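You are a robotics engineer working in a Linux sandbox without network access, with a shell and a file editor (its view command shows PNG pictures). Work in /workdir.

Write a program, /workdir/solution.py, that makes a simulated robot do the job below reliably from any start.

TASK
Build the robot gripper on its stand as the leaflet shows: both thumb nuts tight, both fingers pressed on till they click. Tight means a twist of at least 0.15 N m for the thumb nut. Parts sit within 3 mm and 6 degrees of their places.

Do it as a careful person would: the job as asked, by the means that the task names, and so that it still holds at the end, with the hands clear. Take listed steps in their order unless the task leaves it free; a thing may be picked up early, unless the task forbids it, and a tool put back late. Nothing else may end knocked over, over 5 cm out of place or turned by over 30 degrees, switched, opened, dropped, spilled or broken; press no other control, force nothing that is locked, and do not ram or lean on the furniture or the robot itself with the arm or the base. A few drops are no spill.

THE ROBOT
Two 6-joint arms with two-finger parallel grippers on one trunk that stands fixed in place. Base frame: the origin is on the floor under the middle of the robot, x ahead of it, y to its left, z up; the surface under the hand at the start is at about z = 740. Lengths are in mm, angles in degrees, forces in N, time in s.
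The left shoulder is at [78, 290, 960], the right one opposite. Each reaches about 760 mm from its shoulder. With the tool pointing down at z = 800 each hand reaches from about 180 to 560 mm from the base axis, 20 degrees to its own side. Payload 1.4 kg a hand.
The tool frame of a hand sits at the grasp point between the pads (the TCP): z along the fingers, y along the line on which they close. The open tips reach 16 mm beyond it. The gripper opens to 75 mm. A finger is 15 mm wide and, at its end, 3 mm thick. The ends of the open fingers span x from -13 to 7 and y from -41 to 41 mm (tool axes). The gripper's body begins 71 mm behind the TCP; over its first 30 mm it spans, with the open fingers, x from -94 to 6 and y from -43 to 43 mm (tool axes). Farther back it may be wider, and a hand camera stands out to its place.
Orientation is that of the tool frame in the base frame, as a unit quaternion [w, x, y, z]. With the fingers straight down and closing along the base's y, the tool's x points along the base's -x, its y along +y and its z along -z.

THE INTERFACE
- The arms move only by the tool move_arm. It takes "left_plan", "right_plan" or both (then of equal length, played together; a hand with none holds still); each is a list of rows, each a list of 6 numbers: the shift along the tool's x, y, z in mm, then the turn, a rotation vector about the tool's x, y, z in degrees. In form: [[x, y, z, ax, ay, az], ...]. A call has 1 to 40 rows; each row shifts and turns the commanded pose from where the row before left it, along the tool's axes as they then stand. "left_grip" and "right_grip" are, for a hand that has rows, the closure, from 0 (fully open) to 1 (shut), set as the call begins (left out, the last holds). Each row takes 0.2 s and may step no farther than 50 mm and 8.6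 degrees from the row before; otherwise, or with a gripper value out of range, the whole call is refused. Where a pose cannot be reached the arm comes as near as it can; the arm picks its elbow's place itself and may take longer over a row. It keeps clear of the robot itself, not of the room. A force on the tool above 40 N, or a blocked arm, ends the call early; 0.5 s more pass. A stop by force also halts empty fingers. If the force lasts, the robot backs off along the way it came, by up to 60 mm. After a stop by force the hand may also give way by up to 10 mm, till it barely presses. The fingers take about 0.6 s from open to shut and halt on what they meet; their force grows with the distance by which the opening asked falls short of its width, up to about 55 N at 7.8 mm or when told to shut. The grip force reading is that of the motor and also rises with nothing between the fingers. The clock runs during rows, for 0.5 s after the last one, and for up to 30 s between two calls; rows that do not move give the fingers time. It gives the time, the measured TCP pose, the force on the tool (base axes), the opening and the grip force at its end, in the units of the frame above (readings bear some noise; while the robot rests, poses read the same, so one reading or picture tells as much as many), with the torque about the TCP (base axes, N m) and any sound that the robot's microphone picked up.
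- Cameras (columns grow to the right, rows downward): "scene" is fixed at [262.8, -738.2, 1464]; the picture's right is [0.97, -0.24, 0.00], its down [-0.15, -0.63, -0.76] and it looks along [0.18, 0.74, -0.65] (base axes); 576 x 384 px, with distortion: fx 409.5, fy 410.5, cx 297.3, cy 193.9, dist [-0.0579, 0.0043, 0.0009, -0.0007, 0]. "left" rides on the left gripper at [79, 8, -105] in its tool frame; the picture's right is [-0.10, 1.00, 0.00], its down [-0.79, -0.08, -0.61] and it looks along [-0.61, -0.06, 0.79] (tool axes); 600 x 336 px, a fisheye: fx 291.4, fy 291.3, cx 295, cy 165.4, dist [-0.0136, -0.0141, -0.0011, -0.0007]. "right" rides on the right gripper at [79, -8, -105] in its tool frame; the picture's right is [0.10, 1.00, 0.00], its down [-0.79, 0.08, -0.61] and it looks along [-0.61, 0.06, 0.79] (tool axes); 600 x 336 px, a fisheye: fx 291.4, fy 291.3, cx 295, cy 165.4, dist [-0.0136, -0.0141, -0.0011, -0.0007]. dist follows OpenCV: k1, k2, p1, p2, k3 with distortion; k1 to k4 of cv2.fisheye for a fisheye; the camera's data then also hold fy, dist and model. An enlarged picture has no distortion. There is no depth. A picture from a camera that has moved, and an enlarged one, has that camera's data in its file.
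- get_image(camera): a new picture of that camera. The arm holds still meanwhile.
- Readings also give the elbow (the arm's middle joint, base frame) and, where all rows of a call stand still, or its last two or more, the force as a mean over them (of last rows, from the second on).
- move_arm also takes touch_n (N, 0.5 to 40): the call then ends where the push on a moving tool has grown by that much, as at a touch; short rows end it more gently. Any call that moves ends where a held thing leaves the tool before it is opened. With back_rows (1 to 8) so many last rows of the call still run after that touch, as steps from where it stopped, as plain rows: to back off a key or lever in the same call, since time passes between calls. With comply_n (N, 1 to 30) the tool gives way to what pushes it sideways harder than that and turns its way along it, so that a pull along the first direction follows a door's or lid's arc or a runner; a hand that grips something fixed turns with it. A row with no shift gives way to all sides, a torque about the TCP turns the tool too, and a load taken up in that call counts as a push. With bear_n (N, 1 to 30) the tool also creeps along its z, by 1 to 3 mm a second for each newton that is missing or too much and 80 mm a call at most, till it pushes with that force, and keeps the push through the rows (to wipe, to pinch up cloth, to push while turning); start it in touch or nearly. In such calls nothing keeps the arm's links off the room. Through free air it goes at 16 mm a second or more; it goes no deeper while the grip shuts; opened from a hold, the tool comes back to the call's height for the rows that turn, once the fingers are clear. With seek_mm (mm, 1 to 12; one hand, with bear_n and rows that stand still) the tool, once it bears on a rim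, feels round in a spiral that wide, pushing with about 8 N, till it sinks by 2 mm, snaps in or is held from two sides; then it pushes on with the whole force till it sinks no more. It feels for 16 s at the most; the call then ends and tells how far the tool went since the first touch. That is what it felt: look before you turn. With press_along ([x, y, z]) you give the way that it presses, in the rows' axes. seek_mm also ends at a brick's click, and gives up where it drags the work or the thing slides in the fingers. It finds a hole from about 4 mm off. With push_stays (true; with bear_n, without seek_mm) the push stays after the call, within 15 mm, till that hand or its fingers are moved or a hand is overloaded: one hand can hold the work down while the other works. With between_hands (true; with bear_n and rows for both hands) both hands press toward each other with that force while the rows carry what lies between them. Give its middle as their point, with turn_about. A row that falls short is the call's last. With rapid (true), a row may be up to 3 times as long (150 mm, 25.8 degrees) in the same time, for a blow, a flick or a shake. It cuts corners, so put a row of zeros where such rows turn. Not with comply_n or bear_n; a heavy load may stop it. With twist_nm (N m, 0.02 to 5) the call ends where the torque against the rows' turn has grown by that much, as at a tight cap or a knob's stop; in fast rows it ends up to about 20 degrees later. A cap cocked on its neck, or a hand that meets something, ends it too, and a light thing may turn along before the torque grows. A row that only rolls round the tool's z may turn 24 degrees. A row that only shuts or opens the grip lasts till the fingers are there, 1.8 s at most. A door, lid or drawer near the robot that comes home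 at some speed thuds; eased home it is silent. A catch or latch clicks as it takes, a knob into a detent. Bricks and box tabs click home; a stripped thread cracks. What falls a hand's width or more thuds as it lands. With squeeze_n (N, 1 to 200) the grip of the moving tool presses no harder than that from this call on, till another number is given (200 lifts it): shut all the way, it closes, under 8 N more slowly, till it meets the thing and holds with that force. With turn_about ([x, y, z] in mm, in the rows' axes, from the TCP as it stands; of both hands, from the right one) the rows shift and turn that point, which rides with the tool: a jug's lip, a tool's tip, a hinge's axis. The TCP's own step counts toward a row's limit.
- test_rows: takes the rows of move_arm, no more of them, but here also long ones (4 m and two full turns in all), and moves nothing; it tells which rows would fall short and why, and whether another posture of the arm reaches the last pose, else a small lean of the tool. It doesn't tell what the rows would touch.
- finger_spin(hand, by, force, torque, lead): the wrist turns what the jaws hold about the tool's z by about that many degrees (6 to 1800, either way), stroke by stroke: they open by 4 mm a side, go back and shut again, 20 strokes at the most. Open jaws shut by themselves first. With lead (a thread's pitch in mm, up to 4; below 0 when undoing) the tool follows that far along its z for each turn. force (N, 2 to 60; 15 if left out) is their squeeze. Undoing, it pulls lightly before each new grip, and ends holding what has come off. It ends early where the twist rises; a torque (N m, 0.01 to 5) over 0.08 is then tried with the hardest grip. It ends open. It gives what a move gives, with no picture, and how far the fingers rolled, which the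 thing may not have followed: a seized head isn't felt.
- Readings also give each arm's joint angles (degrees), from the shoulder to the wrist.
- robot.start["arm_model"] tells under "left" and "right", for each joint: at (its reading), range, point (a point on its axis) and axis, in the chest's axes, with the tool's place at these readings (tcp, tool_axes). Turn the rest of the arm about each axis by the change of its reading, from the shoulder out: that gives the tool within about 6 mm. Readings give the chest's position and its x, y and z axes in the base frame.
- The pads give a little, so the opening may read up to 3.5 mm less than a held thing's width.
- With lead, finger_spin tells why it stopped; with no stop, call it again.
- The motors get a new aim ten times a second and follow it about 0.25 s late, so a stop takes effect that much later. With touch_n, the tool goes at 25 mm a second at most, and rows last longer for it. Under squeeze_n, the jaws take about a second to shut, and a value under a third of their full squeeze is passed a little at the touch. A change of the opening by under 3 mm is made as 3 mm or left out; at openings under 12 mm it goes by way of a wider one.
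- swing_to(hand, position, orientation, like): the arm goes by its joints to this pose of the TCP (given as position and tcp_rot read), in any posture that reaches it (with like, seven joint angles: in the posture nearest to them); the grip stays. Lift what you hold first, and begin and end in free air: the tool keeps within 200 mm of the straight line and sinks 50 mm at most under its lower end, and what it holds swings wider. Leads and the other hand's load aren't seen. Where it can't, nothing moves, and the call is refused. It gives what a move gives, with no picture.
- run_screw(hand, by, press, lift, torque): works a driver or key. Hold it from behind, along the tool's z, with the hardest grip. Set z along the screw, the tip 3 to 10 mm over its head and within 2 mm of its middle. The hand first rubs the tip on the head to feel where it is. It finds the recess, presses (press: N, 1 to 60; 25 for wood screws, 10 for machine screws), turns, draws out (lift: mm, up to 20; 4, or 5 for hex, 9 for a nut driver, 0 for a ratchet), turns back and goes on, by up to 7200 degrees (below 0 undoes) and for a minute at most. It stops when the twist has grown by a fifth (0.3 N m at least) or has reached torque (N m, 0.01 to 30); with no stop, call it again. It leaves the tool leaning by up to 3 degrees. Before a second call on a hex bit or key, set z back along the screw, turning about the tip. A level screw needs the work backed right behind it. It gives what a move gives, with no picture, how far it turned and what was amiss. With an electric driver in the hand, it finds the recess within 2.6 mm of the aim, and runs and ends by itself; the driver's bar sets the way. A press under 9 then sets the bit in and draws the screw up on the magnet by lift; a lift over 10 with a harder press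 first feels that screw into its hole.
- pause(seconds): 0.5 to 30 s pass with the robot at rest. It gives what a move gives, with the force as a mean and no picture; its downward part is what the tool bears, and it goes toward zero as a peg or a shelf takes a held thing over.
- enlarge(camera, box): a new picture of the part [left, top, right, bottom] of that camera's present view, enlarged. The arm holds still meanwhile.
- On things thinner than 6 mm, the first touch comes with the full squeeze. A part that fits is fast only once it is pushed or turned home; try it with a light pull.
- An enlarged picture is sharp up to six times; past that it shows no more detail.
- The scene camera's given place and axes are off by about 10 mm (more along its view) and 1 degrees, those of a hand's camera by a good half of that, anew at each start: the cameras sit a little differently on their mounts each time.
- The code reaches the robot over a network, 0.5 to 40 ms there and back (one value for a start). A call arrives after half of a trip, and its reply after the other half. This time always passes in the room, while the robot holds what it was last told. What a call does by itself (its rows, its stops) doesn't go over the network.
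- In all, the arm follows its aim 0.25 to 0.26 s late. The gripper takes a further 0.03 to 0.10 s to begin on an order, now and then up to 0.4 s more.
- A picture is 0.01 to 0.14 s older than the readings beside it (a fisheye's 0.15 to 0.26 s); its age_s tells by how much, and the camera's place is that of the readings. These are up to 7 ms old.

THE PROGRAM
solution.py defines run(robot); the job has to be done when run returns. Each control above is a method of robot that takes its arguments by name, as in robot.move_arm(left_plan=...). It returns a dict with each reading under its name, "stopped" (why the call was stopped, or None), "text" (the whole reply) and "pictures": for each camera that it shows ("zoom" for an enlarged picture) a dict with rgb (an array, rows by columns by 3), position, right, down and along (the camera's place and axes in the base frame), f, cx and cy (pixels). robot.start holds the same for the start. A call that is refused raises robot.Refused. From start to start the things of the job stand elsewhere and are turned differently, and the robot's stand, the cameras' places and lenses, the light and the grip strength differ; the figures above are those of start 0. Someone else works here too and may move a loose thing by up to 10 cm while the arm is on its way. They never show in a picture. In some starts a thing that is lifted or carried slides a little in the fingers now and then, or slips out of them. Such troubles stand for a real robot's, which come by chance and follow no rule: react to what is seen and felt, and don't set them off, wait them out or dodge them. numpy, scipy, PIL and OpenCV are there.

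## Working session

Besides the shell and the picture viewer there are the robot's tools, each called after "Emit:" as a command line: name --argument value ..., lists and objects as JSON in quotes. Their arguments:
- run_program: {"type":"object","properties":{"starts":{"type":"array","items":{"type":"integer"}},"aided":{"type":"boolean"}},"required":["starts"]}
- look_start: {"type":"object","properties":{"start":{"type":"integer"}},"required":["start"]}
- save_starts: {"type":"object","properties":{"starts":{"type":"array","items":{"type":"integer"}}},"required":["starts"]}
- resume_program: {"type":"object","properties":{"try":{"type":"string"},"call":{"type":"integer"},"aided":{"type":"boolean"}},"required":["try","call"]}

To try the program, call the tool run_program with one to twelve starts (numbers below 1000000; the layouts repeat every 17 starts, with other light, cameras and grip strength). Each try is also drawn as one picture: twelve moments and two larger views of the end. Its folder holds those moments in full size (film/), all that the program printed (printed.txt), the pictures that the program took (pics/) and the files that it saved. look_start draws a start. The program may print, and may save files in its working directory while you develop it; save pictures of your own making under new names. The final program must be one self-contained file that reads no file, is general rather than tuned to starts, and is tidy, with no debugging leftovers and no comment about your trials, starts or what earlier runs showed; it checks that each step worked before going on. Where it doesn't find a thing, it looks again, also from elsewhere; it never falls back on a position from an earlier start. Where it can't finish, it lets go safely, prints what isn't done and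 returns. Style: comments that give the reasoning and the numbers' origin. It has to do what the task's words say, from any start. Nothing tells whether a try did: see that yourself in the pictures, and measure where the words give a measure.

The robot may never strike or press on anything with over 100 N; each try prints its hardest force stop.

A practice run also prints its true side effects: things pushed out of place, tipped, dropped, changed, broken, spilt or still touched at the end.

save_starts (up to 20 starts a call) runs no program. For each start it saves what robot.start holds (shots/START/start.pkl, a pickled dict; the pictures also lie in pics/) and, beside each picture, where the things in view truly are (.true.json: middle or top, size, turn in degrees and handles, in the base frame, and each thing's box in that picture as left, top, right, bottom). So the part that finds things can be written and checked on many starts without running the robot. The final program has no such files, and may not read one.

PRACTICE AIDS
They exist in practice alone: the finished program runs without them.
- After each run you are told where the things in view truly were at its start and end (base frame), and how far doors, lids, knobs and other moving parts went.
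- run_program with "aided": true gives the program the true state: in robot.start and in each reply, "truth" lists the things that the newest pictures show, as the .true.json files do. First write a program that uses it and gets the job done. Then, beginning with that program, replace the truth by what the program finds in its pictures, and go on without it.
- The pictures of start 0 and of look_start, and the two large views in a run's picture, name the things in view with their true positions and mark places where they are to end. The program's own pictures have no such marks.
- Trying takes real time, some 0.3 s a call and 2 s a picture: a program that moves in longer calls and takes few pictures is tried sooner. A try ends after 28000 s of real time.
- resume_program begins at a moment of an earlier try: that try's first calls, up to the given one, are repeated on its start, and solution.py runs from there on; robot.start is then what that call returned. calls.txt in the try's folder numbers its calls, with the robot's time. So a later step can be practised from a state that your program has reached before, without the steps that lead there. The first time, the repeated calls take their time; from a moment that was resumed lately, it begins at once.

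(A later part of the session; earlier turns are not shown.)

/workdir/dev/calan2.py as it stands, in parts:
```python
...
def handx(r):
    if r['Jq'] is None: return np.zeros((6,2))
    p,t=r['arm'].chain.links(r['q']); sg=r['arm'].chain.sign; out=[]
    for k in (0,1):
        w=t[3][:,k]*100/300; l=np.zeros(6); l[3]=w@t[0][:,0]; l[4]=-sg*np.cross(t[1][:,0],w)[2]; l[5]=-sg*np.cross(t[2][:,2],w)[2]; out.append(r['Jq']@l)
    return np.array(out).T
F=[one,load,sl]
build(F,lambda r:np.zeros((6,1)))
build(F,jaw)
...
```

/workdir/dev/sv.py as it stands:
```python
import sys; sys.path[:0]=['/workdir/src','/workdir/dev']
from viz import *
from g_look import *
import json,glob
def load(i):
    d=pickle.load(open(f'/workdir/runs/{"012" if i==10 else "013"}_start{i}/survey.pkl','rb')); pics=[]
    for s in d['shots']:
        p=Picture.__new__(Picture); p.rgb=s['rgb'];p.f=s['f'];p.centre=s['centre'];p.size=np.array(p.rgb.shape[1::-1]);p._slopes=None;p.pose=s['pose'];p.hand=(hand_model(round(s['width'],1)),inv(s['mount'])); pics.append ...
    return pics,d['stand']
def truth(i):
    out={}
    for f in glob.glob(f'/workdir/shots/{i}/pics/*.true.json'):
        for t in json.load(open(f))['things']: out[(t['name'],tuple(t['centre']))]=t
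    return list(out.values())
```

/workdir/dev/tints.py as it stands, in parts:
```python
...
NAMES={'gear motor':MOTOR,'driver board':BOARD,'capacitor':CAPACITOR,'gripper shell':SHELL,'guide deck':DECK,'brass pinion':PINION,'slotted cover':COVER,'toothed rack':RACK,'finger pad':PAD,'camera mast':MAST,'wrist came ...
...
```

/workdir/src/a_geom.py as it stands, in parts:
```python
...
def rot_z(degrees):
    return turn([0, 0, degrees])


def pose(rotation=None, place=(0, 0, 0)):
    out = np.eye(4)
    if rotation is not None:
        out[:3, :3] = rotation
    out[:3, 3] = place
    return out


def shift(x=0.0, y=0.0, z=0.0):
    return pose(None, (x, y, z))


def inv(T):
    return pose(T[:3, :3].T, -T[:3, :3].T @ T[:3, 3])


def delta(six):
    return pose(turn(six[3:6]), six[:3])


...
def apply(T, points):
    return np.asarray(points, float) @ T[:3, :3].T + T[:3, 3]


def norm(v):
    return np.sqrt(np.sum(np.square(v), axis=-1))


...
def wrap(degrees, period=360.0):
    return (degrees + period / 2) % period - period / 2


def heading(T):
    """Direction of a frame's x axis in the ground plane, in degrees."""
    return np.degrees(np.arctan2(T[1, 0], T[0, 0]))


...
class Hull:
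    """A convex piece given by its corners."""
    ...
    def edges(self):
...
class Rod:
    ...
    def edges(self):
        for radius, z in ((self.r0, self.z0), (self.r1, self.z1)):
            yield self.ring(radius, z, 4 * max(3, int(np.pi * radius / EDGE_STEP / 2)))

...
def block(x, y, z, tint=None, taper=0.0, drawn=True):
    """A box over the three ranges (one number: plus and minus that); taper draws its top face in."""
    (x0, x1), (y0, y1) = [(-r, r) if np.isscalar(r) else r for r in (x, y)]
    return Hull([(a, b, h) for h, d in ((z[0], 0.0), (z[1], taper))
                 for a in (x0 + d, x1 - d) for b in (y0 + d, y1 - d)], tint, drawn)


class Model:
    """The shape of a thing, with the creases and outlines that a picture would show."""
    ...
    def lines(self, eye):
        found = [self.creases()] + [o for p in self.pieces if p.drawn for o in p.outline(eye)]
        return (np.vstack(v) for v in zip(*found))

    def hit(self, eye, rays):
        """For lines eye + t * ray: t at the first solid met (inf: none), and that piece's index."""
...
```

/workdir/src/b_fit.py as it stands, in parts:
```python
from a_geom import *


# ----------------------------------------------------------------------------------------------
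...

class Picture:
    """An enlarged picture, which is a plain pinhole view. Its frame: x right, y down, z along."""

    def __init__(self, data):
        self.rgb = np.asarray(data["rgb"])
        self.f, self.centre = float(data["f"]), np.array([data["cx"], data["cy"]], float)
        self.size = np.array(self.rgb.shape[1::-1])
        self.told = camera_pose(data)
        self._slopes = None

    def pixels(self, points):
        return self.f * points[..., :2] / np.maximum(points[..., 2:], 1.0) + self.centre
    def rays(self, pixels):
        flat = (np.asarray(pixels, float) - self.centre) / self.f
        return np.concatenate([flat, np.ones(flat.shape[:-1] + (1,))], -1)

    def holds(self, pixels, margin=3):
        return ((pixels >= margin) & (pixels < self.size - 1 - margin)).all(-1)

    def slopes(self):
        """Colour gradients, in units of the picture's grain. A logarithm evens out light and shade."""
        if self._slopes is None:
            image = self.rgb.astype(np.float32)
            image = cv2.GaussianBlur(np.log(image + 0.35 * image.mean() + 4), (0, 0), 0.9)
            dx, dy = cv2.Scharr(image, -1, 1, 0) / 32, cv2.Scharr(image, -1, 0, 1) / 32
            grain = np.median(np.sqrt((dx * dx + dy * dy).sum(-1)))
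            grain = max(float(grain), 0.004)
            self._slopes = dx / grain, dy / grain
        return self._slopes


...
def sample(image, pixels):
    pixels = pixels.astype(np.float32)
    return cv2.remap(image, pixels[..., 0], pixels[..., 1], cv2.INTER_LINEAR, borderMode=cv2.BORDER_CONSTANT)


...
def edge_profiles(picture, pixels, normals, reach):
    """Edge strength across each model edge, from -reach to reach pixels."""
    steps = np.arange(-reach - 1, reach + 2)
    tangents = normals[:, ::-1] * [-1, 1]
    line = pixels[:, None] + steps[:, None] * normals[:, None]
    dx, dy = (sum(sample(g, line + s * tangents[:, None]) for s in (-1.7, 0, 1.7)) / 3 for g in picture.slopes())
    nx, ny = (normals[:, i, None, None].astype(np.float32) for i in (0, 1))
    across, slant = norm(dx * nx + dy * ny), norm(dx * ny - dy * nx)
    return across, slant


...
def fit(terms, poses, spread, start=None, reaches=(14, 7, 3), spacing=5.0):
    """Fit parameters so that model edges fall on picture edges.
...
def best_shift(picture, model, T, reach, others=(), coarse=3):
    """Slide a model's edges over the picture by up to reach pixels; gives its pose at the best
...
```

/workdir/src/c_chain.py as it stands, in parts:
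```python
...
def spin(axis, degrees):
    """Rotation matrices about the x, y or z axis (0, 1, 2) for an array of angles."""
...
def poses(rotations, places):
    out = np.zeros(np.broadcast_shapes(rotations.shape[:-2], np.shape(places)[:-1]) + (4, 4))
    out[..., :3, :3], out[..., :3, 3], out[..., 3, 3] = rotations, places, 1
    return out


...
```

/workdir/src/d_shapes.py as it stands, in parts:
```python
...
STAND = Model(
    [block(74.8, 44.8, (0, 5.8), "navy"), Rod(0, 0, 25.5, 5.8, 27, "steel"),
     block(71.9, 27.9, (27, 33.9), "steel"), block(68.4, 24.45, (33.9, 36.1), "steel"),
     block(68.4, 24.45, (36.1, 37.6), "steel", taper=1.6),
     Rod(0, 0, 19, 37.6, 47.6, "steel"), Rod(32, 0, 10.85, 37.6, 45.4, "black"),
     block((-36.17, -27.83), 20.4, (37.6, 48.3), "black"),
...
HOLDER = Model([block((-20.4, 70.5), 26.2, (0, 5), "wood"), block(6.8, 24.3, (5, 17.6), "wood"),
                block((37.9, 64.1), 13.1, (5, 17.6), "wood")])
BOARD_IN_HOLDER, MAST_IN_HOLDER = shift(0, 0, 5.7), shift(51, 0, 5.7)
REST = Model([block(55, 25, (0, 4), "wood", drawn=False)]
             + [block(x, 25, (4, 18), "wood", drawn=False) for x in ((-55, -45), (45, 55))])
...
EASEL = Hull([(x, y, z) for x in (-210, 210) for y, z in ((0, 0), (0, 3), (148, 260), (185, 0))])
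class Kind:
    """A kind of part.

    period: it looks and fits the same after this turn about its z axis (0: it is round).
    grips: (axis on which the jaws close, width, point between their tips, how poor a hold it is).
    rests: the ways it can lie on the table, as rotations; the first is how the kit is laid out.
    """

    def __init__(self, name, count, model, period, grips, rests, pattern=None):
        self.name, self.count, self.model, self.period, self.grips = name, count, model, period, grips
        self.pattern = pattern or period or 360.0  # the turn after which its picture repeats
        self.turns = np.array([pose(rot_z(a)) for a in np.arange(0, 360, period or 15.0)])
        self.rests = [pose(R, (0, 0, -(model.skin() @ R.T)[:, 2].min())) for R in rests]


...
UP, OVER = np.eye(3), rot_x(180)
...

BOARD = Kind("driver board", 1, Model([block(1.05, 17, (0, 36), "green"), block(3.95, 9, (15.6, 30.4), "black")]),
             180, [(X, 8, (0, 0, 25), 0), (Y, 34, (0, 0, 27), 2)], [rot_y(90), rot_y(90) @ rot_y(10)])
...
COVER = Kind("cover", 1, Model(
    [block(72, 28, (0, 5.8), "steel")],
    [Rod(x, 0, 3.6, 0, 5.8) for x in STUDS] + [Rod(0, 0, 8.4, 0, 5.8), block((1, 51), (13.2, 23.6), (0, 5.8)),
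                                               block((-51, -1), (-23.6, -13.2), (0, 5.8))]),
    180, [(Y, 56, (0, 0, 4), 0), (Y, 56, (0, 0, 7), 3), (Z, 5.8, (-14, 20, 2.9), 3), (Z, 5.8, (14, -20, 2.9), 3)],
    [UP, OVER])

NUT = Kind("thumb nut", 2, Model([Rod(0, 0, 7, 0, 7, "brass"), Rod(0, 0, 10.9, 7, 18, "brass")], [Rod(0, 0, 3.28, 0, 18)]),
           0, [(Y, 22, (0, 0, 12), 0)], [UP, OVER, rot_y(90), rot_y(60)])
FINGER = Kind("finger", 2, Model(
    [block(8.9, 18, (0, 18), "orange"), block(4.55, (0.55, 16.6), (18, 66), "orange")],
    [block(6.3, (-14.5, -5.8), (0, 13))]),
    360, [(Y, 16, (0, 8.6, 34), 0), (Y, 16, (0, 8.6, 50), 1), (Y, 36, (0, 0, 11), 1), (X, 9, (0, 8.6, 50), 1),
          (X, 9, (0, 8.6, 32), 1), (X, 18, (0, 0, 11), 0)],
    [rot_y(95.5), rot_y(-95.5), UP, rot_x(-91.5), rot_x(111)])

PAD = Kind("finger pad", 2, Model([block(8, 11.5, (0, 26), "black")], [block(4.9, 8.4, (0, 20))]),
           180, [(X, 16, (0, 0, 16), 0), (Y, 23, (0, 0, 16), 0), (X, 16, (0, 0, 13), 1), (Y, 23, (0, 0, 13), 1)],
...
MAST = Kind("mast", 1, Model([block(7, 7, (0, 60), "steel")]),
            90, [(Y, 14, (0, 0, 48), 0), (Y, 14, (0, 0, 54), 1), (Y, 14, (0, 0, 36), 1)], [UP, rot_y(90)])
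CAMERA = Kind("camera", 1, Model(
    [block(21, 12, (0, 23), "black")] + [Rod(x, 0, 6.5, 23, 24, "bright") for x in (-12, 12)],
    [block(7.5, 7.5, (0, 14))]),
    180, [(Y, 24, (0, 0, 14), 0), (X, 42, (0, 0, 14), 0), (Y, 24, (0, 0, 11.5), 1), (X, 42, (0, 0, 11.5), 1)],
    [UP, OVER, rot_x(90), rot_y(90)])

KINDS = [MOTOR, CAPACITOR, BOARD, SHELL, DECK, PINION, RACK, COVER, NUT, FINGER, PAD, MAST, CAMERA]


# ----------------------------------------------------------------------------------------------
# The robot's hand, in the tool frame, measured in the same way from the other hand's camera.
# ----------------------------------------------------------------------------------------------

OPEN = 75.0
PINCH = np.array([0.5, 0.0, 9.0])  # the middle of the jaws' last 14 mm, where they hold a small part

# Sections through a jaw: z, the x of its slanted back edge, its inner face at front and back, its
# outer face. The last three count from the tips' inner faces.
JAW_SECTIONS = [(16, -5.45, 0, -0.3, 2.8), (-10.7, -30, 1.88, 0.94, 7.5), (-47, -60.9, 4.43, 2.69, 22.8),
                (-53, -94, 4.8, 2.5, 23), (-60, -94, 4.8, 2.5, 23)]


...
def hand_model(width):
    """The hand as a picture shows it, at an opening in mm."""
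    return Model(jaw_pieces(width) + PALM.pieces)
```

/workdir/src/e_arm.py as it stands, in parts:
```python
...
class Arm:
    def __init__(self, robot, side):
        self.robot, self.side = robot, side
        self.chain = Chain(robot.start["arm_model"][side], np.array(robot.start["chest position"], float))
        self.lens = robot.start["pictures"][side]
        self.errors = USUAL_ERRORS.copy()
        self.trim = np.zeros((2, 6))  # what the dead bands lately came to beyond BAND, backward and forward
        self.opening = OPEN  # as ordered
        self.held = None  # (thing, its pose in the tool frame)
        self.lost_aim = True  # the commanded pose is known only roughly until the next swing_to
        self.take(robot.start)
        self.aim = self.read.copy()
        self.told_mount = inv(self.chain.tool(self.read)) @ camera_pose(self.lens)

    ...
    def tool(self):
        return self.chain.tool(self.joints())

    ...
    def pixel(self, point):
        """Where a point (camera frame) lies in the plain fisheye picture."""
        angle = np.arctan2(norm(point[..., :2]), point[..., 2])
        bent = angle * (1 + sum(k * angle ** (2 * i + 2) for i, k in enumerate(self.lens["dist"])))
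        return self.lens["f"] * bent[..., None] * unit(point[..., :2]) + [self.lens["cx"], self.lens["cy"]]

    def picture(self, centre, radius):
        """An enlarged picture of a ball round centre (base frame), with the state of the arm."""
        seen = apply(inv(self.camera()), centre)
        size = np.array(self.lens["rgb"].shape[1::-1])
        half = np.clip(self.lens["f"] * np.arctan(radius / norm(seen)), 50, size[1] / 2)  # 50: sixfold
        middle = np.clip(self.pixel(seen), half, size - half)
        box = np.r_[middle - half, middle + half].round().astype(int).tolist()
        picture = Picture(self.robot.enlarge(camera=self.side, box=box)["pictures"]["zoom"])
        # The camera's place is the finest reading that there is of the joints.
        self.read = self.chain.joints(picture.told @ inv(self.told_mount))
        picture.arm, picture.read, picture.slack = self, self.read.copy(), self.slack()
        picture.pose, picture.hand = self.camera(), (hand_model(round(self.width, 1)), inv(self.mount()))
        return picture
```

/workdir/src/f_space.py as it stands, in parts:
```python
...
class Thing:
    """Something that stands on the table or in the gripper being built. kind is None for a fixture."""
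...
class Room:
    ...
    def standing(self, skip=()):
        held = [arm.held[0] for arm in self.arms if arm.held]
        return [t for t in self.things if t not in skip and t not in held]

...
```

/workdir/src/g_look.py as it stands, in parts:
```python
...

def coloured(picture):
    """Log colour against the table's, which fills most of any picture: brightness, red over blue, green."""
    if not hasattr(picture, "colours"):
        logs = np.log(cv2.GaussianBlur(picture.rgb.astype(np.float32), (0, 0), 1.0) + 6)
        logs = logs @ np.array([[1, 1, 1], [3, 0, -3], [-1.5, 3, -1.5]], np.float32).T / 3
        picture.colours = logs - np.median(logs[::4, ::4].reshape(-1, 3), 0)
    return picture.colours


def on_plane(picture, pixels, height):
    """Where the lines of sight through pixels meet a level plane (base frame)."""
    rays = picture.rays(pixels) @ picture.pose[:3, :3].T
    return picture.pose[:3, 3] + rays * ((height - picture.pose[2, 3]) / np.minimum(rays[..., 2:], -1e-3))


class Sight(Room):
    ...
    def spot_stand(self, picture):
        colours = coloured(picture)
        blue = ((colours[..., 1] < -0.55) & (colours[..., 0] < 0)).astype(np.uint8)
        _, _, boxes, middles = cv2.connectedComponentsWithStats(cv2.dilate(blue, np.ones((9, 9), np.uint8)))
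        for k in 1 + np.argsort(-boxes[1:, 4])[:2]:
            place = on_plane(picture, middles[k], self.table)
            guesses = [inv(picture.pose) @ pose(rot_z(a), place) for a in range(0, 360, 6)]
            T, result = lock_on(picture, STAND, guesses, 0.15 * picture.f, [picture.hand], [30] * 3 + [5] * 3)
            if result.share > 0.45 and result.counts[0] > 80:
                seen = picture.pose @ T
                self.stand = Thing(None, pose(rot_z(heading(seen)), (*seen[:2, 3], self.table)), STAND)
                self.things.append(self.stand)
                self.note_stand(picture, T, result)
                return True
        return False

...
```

```bash
cd /workdir; python - <<'E'
s=open('src/d_shapes.py').read()
s=s.replace('''    rests: the ways it can lie on the table, as rotations; the first is how the kit is laid out.
    """

    def __init__(self, name, count, model, period, grips, rests, pattern=None):
        self.name, self.count, self.model, self.period, self.grips = name, count, model, period, grips
''','''    rests: the ways it can lie on the table, as rotations.
    key: the tint by which it stands out in a picture; "grey" ones do so only by their edges.
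    """

    def __init__(self, name, count, key, model, period, grips, rests, pattern=None):
        self.name, self.count, self.key, self.model, self.period, self.grips = name, count, key, model, period, grips
        self.members = [(self, model, np.eye(4))]  # what is found when this shape is
''')
for k,key in dict(motor='black',capacitor='blue',shell='grey',deck='grey',pinion='brass',rack='grey',cover='grey',finger='orange',mast='grey',camera='black',**{'driver board':'green','thumb nut':'brass','finger pad':'black'}).items():
    import re
    s,n=re.subn(r'Kind\("%s", (\d), '%k,r'Kind("%s", \1, "%s", '%(k,key),s); assert n==1,k
s=s.replace('''MAST, CAMERA]
''','''MAST, CAMERA]

# Board, mast and cover are laid out on wooden fixtures, and are looked for together with these.
HELD_UP = [(BOARD, BOARD.model, shift(0, 0, 5.7)), (MAST, MAST.model, shift(51, 0, 5.7))]
FULL_HOLDER = Kind("holder", 0, "wood", Model(HOLDER.pieces + [
    Hull(apply(T, piece.corners), piece.tint) for _, model, T in HELD_UP for piece in model.pieces]), 360, [], [UP])
FULL_HOLDER.members = HELD_UP + [(None, HOLDER, np.eye(4))]
FULL_REST = Kind("rest", 0, "grey", COVER.model, 180, [], [])
FULL_REST.rests, FULL_REST.members = [shift(0, 0, 18)], [(COVER, COVER.model, np.eye(4)), (None, REST, shift(0, 0, -18))]

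# How the kit is laid out: the fingers lie on a side and all else stands upright.
LAID_OUT = [(kind, kind.rests[:2 if kind is FINGER else 1]) for kind in KINDS + [FULL_HOLDER, FULL_REST]
            if kind not in (BOARD, MAST, COVER)]
ANY_WAY = [(kind, kind.rests) for kind in KINDS + [FULL_HOLDER, FULL_REST]]
''').replace('''BOARD_IN_HOLDER, MAST_IN_HOLDER = shift(0, 0, 5.7), shift(51, 0, 5.7)
''','')
open('src/d_shapes.py','w').write(s)

s=open('src/b_fit.py').read()
s=s.replace('''        self._slopes = None

''','''        self.grey = None  # the bare table's colour, as this camera shows it

''').replace('''    def slopes(self):
        """Colour gradients, in units of the picture's grain. A logarithm evens out light and shade."""
        if self._slopes is None:
            image = self.rgb.astype(np.float32)
            image = cv2.GaussianBlur(np.log(image + 0.35 * image.mean() + 4), (0, 0), 0.9)
            dx, dy = cv2.Scharr(image, -1, 1, 0) / 32, cv2.Scharr(image, -1, 0, 1) / 32
            grain = np.median(np.sqrt((dx * dx + dy * dy).sum(-1)))
            grain = max(float(grain), 0.004)
            self._slopes = dx / grain, dy / grain
        return self._slopes
''','''    @cached_property
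    def slopes(self):
        """Colour gradients, in units of the picture's grain. A logarithm evens out light and shade."""
        image = self.rgb.astype(np.float32)
        image = cv2.GaussianBlur(np.log(image + 0.35 * image.mean() + 4), (0, 0), 0.9)
        dx, dy = cv2.Scharr(image, -1, 1, 0) / 32, cv2.Scharr(image, -1, 0, 1) / 32
        grain = max(float(np.median(np.sqrt((dx * dx + dy * dy).sum(-1)))), 0.004)
        return dx / grain, dy / grain

    @cached_property
    def logs(self):
        """Logarithms of brightness, of red over blue, and of green over both."""
        logs = np.log(cv2.GaussianBlur(self.rgb.astype(np.float32), (0, 0), 1.0) + 6)
        return logs @ np.array([[1, 1, 1], [3, 0, -3], [-1.5, 3, -1.5]], np.float32).T / 3

    @cached_property
    def tints(self):
        """For each tint, the pixels that could have it."""
        light, red, green = np.moveaxis(self.logs - self.grey.astype(np.float32), -1, 0)
        values = light, np.hypot(red, green), (np.degrees(np.arctan2(green, red)) + 90) % 360 - 90
        return {name: np.all([(v >= low) & (v <= high) for v, (low, high) in zip(values, ranges)], 0)
                for name, ranges in TINTS.items()}
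''').replace("picture.slopes()","picture.slopes").replace('''class Picture:''','''# Brightness, strength of colour and hue (degrees) against the table's grey: the ranges that take in
# about nine tenths of the pixels of each material, in light and in shade.
ANY = (-999, 999)
TINTS = {"orange": (ANY, (0.5, 9), (-20, 12)), "brass": (ANY, (0.6, 9), (12, 30)), "wood": (ANY, (0.3, 1.7), (4, 24)),
         "green": (ANY, (0.3, 9), (28, 140)), "blue": (ANY, (0.4, 9), (155, 205)), "navy": (ANY, (0.4, 9), (155, 205)),
         "black": ((-9, -0.7), (0, 0.9), ANY), "steel": ((-1.6, 9), (0, 0.5), ANY), "slate": ((-1.8, 0), (0, 0.25), ANY),
         "cream": ((-1, 9), (0, 0.35), ANY), "bright": ((-1.2, 9), (0, 0.35), ANY), "white": ((0.25, 9), (0, 0.35), ANY),
         "table": ((-0.75, 0.22), (0, 0.2), ANY)}


class Picture:''')
s=s.replace("from a_geom import *\n","from a_geom import *\nfrom functools import cached_property\n")
open('src/b_fit.py','w').write(s)

s=open('src/e_arm.py').read()
s=s.replace('''        self.held = None ''','''        self.greys = []  # the middling colour of each wide picture, which is the table's
        self.held = None ''').replace('''        return picture
''','''        if radius >= 100 or not self.greys:
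            self.greys.append(np.median(picture.logs[::4, ::4].reshape(-1, 3), 0))
        picture.grey = np.median(self.greys, 0)
        return picture
''')
open('src/e_arm.py','w').write(s)

s=open('src/g_look.py').read()
a=s.index("def coloured"); b=s.index("def on_plane")
s=s[:a]+s[b:]
s=s.replace('''        colours = coloured(picture)
        blue = ((colours[..., 1] < -0.55) & (colours[..., 0] < 0)).astype(np.uint8)
''','''        blue = picture.tints["navy"].astype(np.uint8)
''')
open('src/g_look.py','w').write(s)
s=open('dev/sv.py').read()
s=s.replace("p._slopes=None;","").replace("    return pics,d['stand']","""    for k in (0,1):
        own=[p for p,s in zip(pics,d['shots']) if s['side']==('left','right')[k]]
        g=np.median([np.median(p.logs[::4,::4].reshape(-1,3),0) for p in own],0)
        for p in own: p.grey=g; p.arm=None
    return pics,d['stand']""")
open('dev/sv.py','w').write(s)
E
cat > src/h_find.py <<'E'
from g_look import *


# ----------------------------------------------------------------------------------------------
# Finding the parts: blobs that nothing known accounts for are tried against the kit's shapes.
# ----------------------------------------------------------------------------------------------

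EASEL_MODEL = Model([EASEL])
LIKELY = 0.36  # right shapes score about 0.45 to 0.85, wrong ones under 0.3


def disc(radius):
    return cv2.getStructuringElement(cv2.MORPH_ELLIPSE, (2 * int(radius) + 1,) * 2)


def silhouette(picture, solids, grow=0):
    """The pixels that (model, pose in the camera) pairs cover, grown by so many pixels."""
    mask = np.zeros(picture.rgb.shape[:2], np.uint8)
    for model, T in solids:
        for piece in model.pieces:
            seen = apply(T, piece.corners)
            if seen[:, 2].max() > 20:
                seen[:, 2] = np.maximum(seen[:, 2], 20)
                cv2.fillConvexPoly(mask, cv2.convexHull(picture.pixels(seen).round().astype(np.int32)), 1)
    return cv2.dilate(mask, disc(grow)) > 0


def settle(picture, model, W, hiders, spread, reaches=(9, 5, 3)):
    """Fit a model that stands near W (base frame); spread is about its middle, in base axes."""
    middle, back = shift(*apply(W, model.middle)), inv(picture.pose)
    moved = lambda v: middle @ delta(v) @ inv(middle) @ W
    result = fit([(picture, model, lambda _: hiders)], lambda v: [back @ moved(v)], spread, reaches=reaches)
    return moved(result.values), result


def likeness(picture, model, T, hiders):
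    """The share of a model's visible pixels that have the tint they should, and the share that is visible."""
    corners = picture.pixels(apply(T, model.corners))
    pixels = np.stack(np.meshgrid(*np.linspace(corners.min(0), corners.max(0), 26).T), -1).reshape(-1, 2)
    back = inv(T)
    depth, piece = model.hit(back[:3, 3], picture.rays(pixels) @ back[:3, :3].T)
    pixels, depth, piece = pixels[piece >= 0], depth[piece >= 0], piece[piece >= 0]
    seen = picture.holds(pixels)
    for other, where in hiders:
        back = inv(where)
        seen &= other.hit(back[:3, 3], picture.rays(pixels) @ back[:3, :3].T)[0] > depth
    if not seen.any():
        return 0.0, 0.0
    right = [picture.tints[model.pieces[k].tint][v, u] for (u, v), k in zip(pixels[seen].astype(int), piece[seen])]
    return float(np.mean(right)), float(seen.mean())


class Finder(Sight):
    def __init__(self, robot):
        super().__init__(robot)
        self.easel = None

    def missing(self):
        return [kind for kind in KINDS if sum(t.kind is kind for t in self.things) < kind.count]

    def loose(self, kind):
        return [t for t in self.standing() if t.kind is kind and not t.built]

    def hiders(self, picture, skip=()):
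        """All that is known to stand in a picture, the hands' loads included."""
        back = inv(picture.pose)
        solids = [picture.hand] + [(t.model, back @ t.pose) for t in self.standing(skip)]
        solids += [(a.held[0].model, back @ a.tool() @ a.held[1]) for a in self.arms if a.held and a.held[0] not in skip]
        solids += [(hand_model(round(a.width, 1)), back @ a.tool()) for a in self.arms if a is not picture.arm]
        cone = np.arctan(norm(picture.size / 2 + np.abs(picture.centre - picture.size / 2)) / picture.f)
        middles = [(apply(T, model.middle), model.radius) for model, T in solids]
        return [solid for solid, (m, r) in zip(solids, middles)
                if norm(m) < r or np.arccos(m[2] / norm(m)) - np.arcsin(r / norm(m)) < cone]

    # The leaflet -----------------------------------------------------------------------------

    def set_easel(self, T, spare=0.0):
        """Keep clear of the easel, of spare mm to both its sides, and of the room's wall behind it."""
        wide = EASEL.corners + np.sign(EASEL.corners) * [spare, 0, 0]
        self.walls[1:] = [Hull(apply(T, wide)), Hull(apply(T, block(900, (200, 300), (0, 600)).corners))]

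    def find_easel(self, pictures):
        """The card has a white margin; beside it and before it lies the darker table."""
        across, up = np.linspace(-205, 205, 30), np.linspace(8, 110, 8)
        inside = np.vstack([np.c_[across, np.full(30, 2.0), np.full(30, 6.5)]]
                           + [np.c_[np.full(8, x), up / 2, 3 + up * 0.866] for x in (-206, 206)])
        outside = np.vstack([inside[:30] * [1, 0, 0] - [0, 5, 0], inside[30:] * [216 / 206, 1, 1]])
        grid = np.stack(np.meshgrid(np.arange(-120, 121, 4), np.arange(110, 260, 3), np.arange(-9, 9.1, 1)), -1).reshape(-1, 3)
        places = self.stand.pose @ poses(spin(2, grid[:, 2]), grid * [1, 1, 0])
        score = np.zeros(len(grid))
        for picture in pictures:
            T = inv(picture.pose) @ places
            white = np.where(silhouette(picture, self.hiders(picture), 4), 0, picture.tints["white"] - 0.5)
            for points, sign in ((inside, 1), (outside, -1)):
                seen = np.swapaxes(T[:, :3, :3] @ points.T + T[:, :3, 3:], 1, 2)
                score += sign * sample(white.astype(np.float32), picture.pixels(seen)).sum(1)
        if score.max() < 12:
            return False
        self.easel = places[score.argmax()]
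        self.set_easel(self.easel, 5)
        return True

    # Loose things ----------------------------------------------------------------------------

    def table_in(self, picture):
        """The pixels that show the table top: the hull of its grey, less the easel."""
        cells = np.stack(np.meshgrid(*(np.arange(0, n, 4) for n in picture.size)), -1)
        u, v, _ = np.moveaxis(apply(inv(self.stand.pose), on_plane(picture, cells, self.table)), -1, 0)
        grey = picture.tints["table"][::4, ::4] & (np.abs(u) < 700) & (v > -330) & (v < 420)
        grey = cv2.erode(grey.astype(np.uint8), disc(2))
        mask = np.zeros(picture.rgb.shape[:2], np.uint8)
        if grey.any():
            hand = silhouette(picture, [picture.hand])[::4, ::4] & (cv2.dilate(grey, disc(40)) > 0)
            cv2.fillConvexPoly(mask, cv2.convexHull(cells[(grey > 0) | hand].astype(np.int32)), 1)
        if self.easel is not None:
            mask[silhouette(picture, [(EASEL_MODEL, inv(picture.pose) @ self.easel)], 8)] = 0
        return cv2.erode(mask, disc(4)) > 0

    def blobs(self, picture, key, area):
        """Patches of a key tint, or of edges, that no known thing covers: (mask, middle) each, big ones first."""
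        scale = picture.f / norm(on_plane(picture, picture.centre, self.table) - picture.pose[:3, 3])  # pixels a mm
        if key == "grey":
            dx, dy = picture.slopes
            mask = cv2.blur((dx * dx + dy * dy).sum(-1), (3, 3)) > 4.5 ** 2
        else:
            mask = cv2.morphologyEx(picture.tints[key].astype(np.uint8), cv2.MORPH_OPEN, disc(2)) > 0
        mask &= area & ~silhouette(picture, self.hiders(picture), 3.5 * scale)
        mask = cv2.morphologyEx(mask.astype(np.uint8), cv2.MORPH_CLOSE, disc(4 * scale))
        count, labels, boxes, _ = cv2.connectedComponentsWithStats(mask)
        return [(labels == k, boxes[k, :2] + boxes[k, 2:4] / 2, boxes[k, 2:4]) for k in 1 + np.argsort(-boxes[1:, 4])
                if boxes[k, 4] > 90 * scale ** 2 and boxes[k, 2:4].min() > 7 * scale]

    def lay(self, picture, model, W, pixel):
        """A pose over the table's origin, moved along the table until the model's middle lies at a pixel."""
        middle = apply(W, model.middle)
        return shift(*(on_plane(picture, pixel, self.table + middle[2]) - middle)) @ W

    def match(self, picture, blob, kind, rests, hiders):
        """The best (score, likelihood, pose) of a kind for a blob, over its rests and headings."""
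        mask, middle, size = blob
        model, back = kind.model, inv(picture.pose)
        radius = picture.f * model.radius / norm(on_plane(picture, middle, self.table) - picture.pose[:3, 3])
        if size.max() < (1.0 if kind.key == "grey" else 0.6) * radius:
            return 0.0, 0.0, None
        reach = min(0.35 * radius + 0.5 * abs(norm(size) - 2 * radius) + 6, 90)
        coarse = 3 if radius < 70 else 5
        slid = []
        for rest in rests:
            period = 360.0 if abs(rest[2, 2]) < 0.99 else kind.pattern if kind.period or kind.pattern < 360 else 1.0
            for angle in np.linspace(0, period, int(np.radians(period) * radius / (2.6 * coarse)) + 1, endpoint=False):
                W = pose(rot_z(angle)) @ rest
                T, score = best_shift(picture, model, back @ self.lay(picture, model, W, middle), reach, coarse=coarse)
                slid.append((score, self.lay(picture, model, W, picture.pixels(apply(T, model.middle)))))
        best = 0.0, 0.0, None
        for _, W in sorted(slid, key=lambda s: -s[0])[:4]:
            W, result = settle(picture, model, W, hiders, [4, 4, 1.2, 0.6, 0.6, 6])
            tinted, visible = likeness(picture, model, back @ W, hiders)
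            covered = (mask & silhouette(picture, [(model, back @ W)], 3 + 0.04 * radius)).sum() / mask.sum()
            likely = result.share * tinted * min(1.0, visible / 0.75) * min(1.0, covered / 0.8)
            if likely * (1 + covered) > best[0]:
                best = likely * (1 + covered), likely, W
        return best

    def explain(self, picture, wanted):
        """Enter the things that a picture shows and that aren't known yet. Gives the places of the
        blobs that are left unexplained."""
        area, left = self.table_in(picture), []
        for key in ("orange", "brass", "blue", "wood", "black", "green", "grey"):
            for blob in self.blobs(picture, key, area)[:8]:
                hiders = self.hiders(picture)
                if silhouette(picture, hiders)[blob[0]].mean() > 0.5:
                    continue
                found = [self.match(picture, blob, kind, rests, hiders) + (kind,) for kind, rests in wanted if kind.key == key]
                _, likely, W, kind = max(found, key=lambda f: f[0], default=(0, 0, None, None))
                self.trace(picture, blob, key, found)
                if likely > LIKELY:
                    self.enter(kind, W)
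                elif key == "grey":
                    left.append(on_plane(picture, blob[1], self.table + 10))
        return left

    def trace(self, *a): pass

    def enter(self, kind, W):
        """Note a find. If all of its kind are known already, the nearest loose one has been moved here."""
        for member, model, offset in kind.members:
            alike = [t for t in self.things if t.model is model]
            if len(alike) < (member.count if member else 1):
                self.things.append(Thing(member, W @ offset, model))
            else:
                movable = [t for t in self.standing() if t.model is model and not t.built]
                if movable:
                    nearest = min(movable, key=lambda t: norm(t.pose[:3, 3] - (W @ offset)[:3, 3]))
                    if norm(nearest.pose[:3, 3] - (W @ offset)[:3, 3]) < 130:
                        nearest.pose = W @ offset
E
cat > dev/dettest.py <<'E'
from sv import *
from h_find import *
from tints import NAMES
import time
class R: pass
r=R(); r.start=pickle.load(open('/workdir/shots/0/start.pkl','rb'))
class F(Finder):
    def hiders(self,picture,skip=()):
        arms=self.arms; self.arms=[]
        try: return super().hiders(picture,skip)
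        finally: self.arms=arms
    def trace(self,p,blob,key,found):
        w=on_plane(p,blob[1],750); t=min(self.tr,key=lambda t:norm(np.array(t['centre'])-w)); d=norm(np.array(t['centre'])-w)
        f=sorted(found,key=lambda f:-f[0]); 
        self.lines.append((self.k,key,t['name'] if d<45 else '-',[(x[3].name,round(x[1],2)) for x in f[:2] if x[1]>0],blob[2]))
for i in map(int,sys.argv[1:]):
    pics,stand=load(i); c=F(r); c.stand=Thing(None,stand,STAND); c.things=[c.stand]; c.table=stand[2,3]; c.tr=truth(i); c.lines=[]
    t0=time.time(); ok=c.find_easel([pics[k] for k in (3,8,12,17)]); e=inv(stand)@c.easel; print('==',i,ok,e[:2,3],round(heading(e),1),round(time.time()-t0,1))
    left=[]
    for c.k,p in enumerate(pics): left+=c.explain(p,LAID_OUT)
    print('time',round(time.time()-t0,1),'missing',[k.name for k in c.missing()],'left',len(left))
    for t in c.things:
        if t.kind:
            m=min([q for q in c.tr if NAMES[q['name']] is t.kind] or [dict(centre=[0,0,0],yaw=0)],key=lambda q:norm(q['centre']-t.middle()))
            d=t.middle()-m['centre']; y=wrap(heading(t.pose)-m['yaw'],t.kind.period or 1e-3)
            if norm(d)>5 or (abs(y)>4 and t.kind is not FINGER): print('   off',t.kind.name,t.middle().round(),d.round(),round(y))
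    print('  acc',sorted((l[3][0][1],l[3][0][0],l[3][1][1] if len(l[3])>1 else 0) for l in c.lines if l[3] and l[3][0][1]>LIKELY))
    print('  rej',[(l[0],l[1],l[2],l[3][0]) for l in c.lines if l[3] and 0.22<l[3][0][1]<=LIKELY],len(c.lines))
E
python dev/dettest.py 10 0 | sed 's/np.float64//g'
```

```text
Traceback (most recent call last):
  File "/workdir/dev/dettest.py", line 18, in <module>
    t0=time.time(); ok=c.find_easel([pics[k] for k in (3,8,12,17)]); e=inv(stand)@c.easel; print('==',i,ok,e[:2,3],round(heading(e),1),round(time.time()-t0,1))
                       ~~~~~~~~~~~~^^^^^^^^^^^^^^^^^^^^^^^^^^^^^^^^
  File "/workdir/src/h_find.py", line 96, in find_easel
    score += sign * sample(white.astype(np.float32), picture.pixels(seen)).sum(1)
                    ~~~~~~^^^^^^^^^^^^^^^^^^^^^^^^^^^^^^^^^^^^^^^^^^^^^^^^
  File "/workdir/src/b_fit.py", line 70, in sample
    return cv2.remap(image, pixels[..., 0], pixels[..., 1], cv2.INTER_LINEAR, borderMode=cv2.BORDER_CONSTANT)
           ~~~~~~~~~^^^^^^^^^^^^^^^^^^^^^^^^^^^^^^^^^^^^^^^^^^^^^^^^^^^^^^^^^^^^^^^^^^^^^^^^^^^^^^^^^^^^^^^^^
cv2.error: OpenCV(4.12.0) /io/opencv/modules/imgproc/src/imgwarp.cpp:1713: error: (-215:Assertion failed) dst.cols < SHRT_MAX && dst.rows < SHRT_MAX && src.cols < SHRT_MAX && src.rows < SHRT_MAX in function 'remap'
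```

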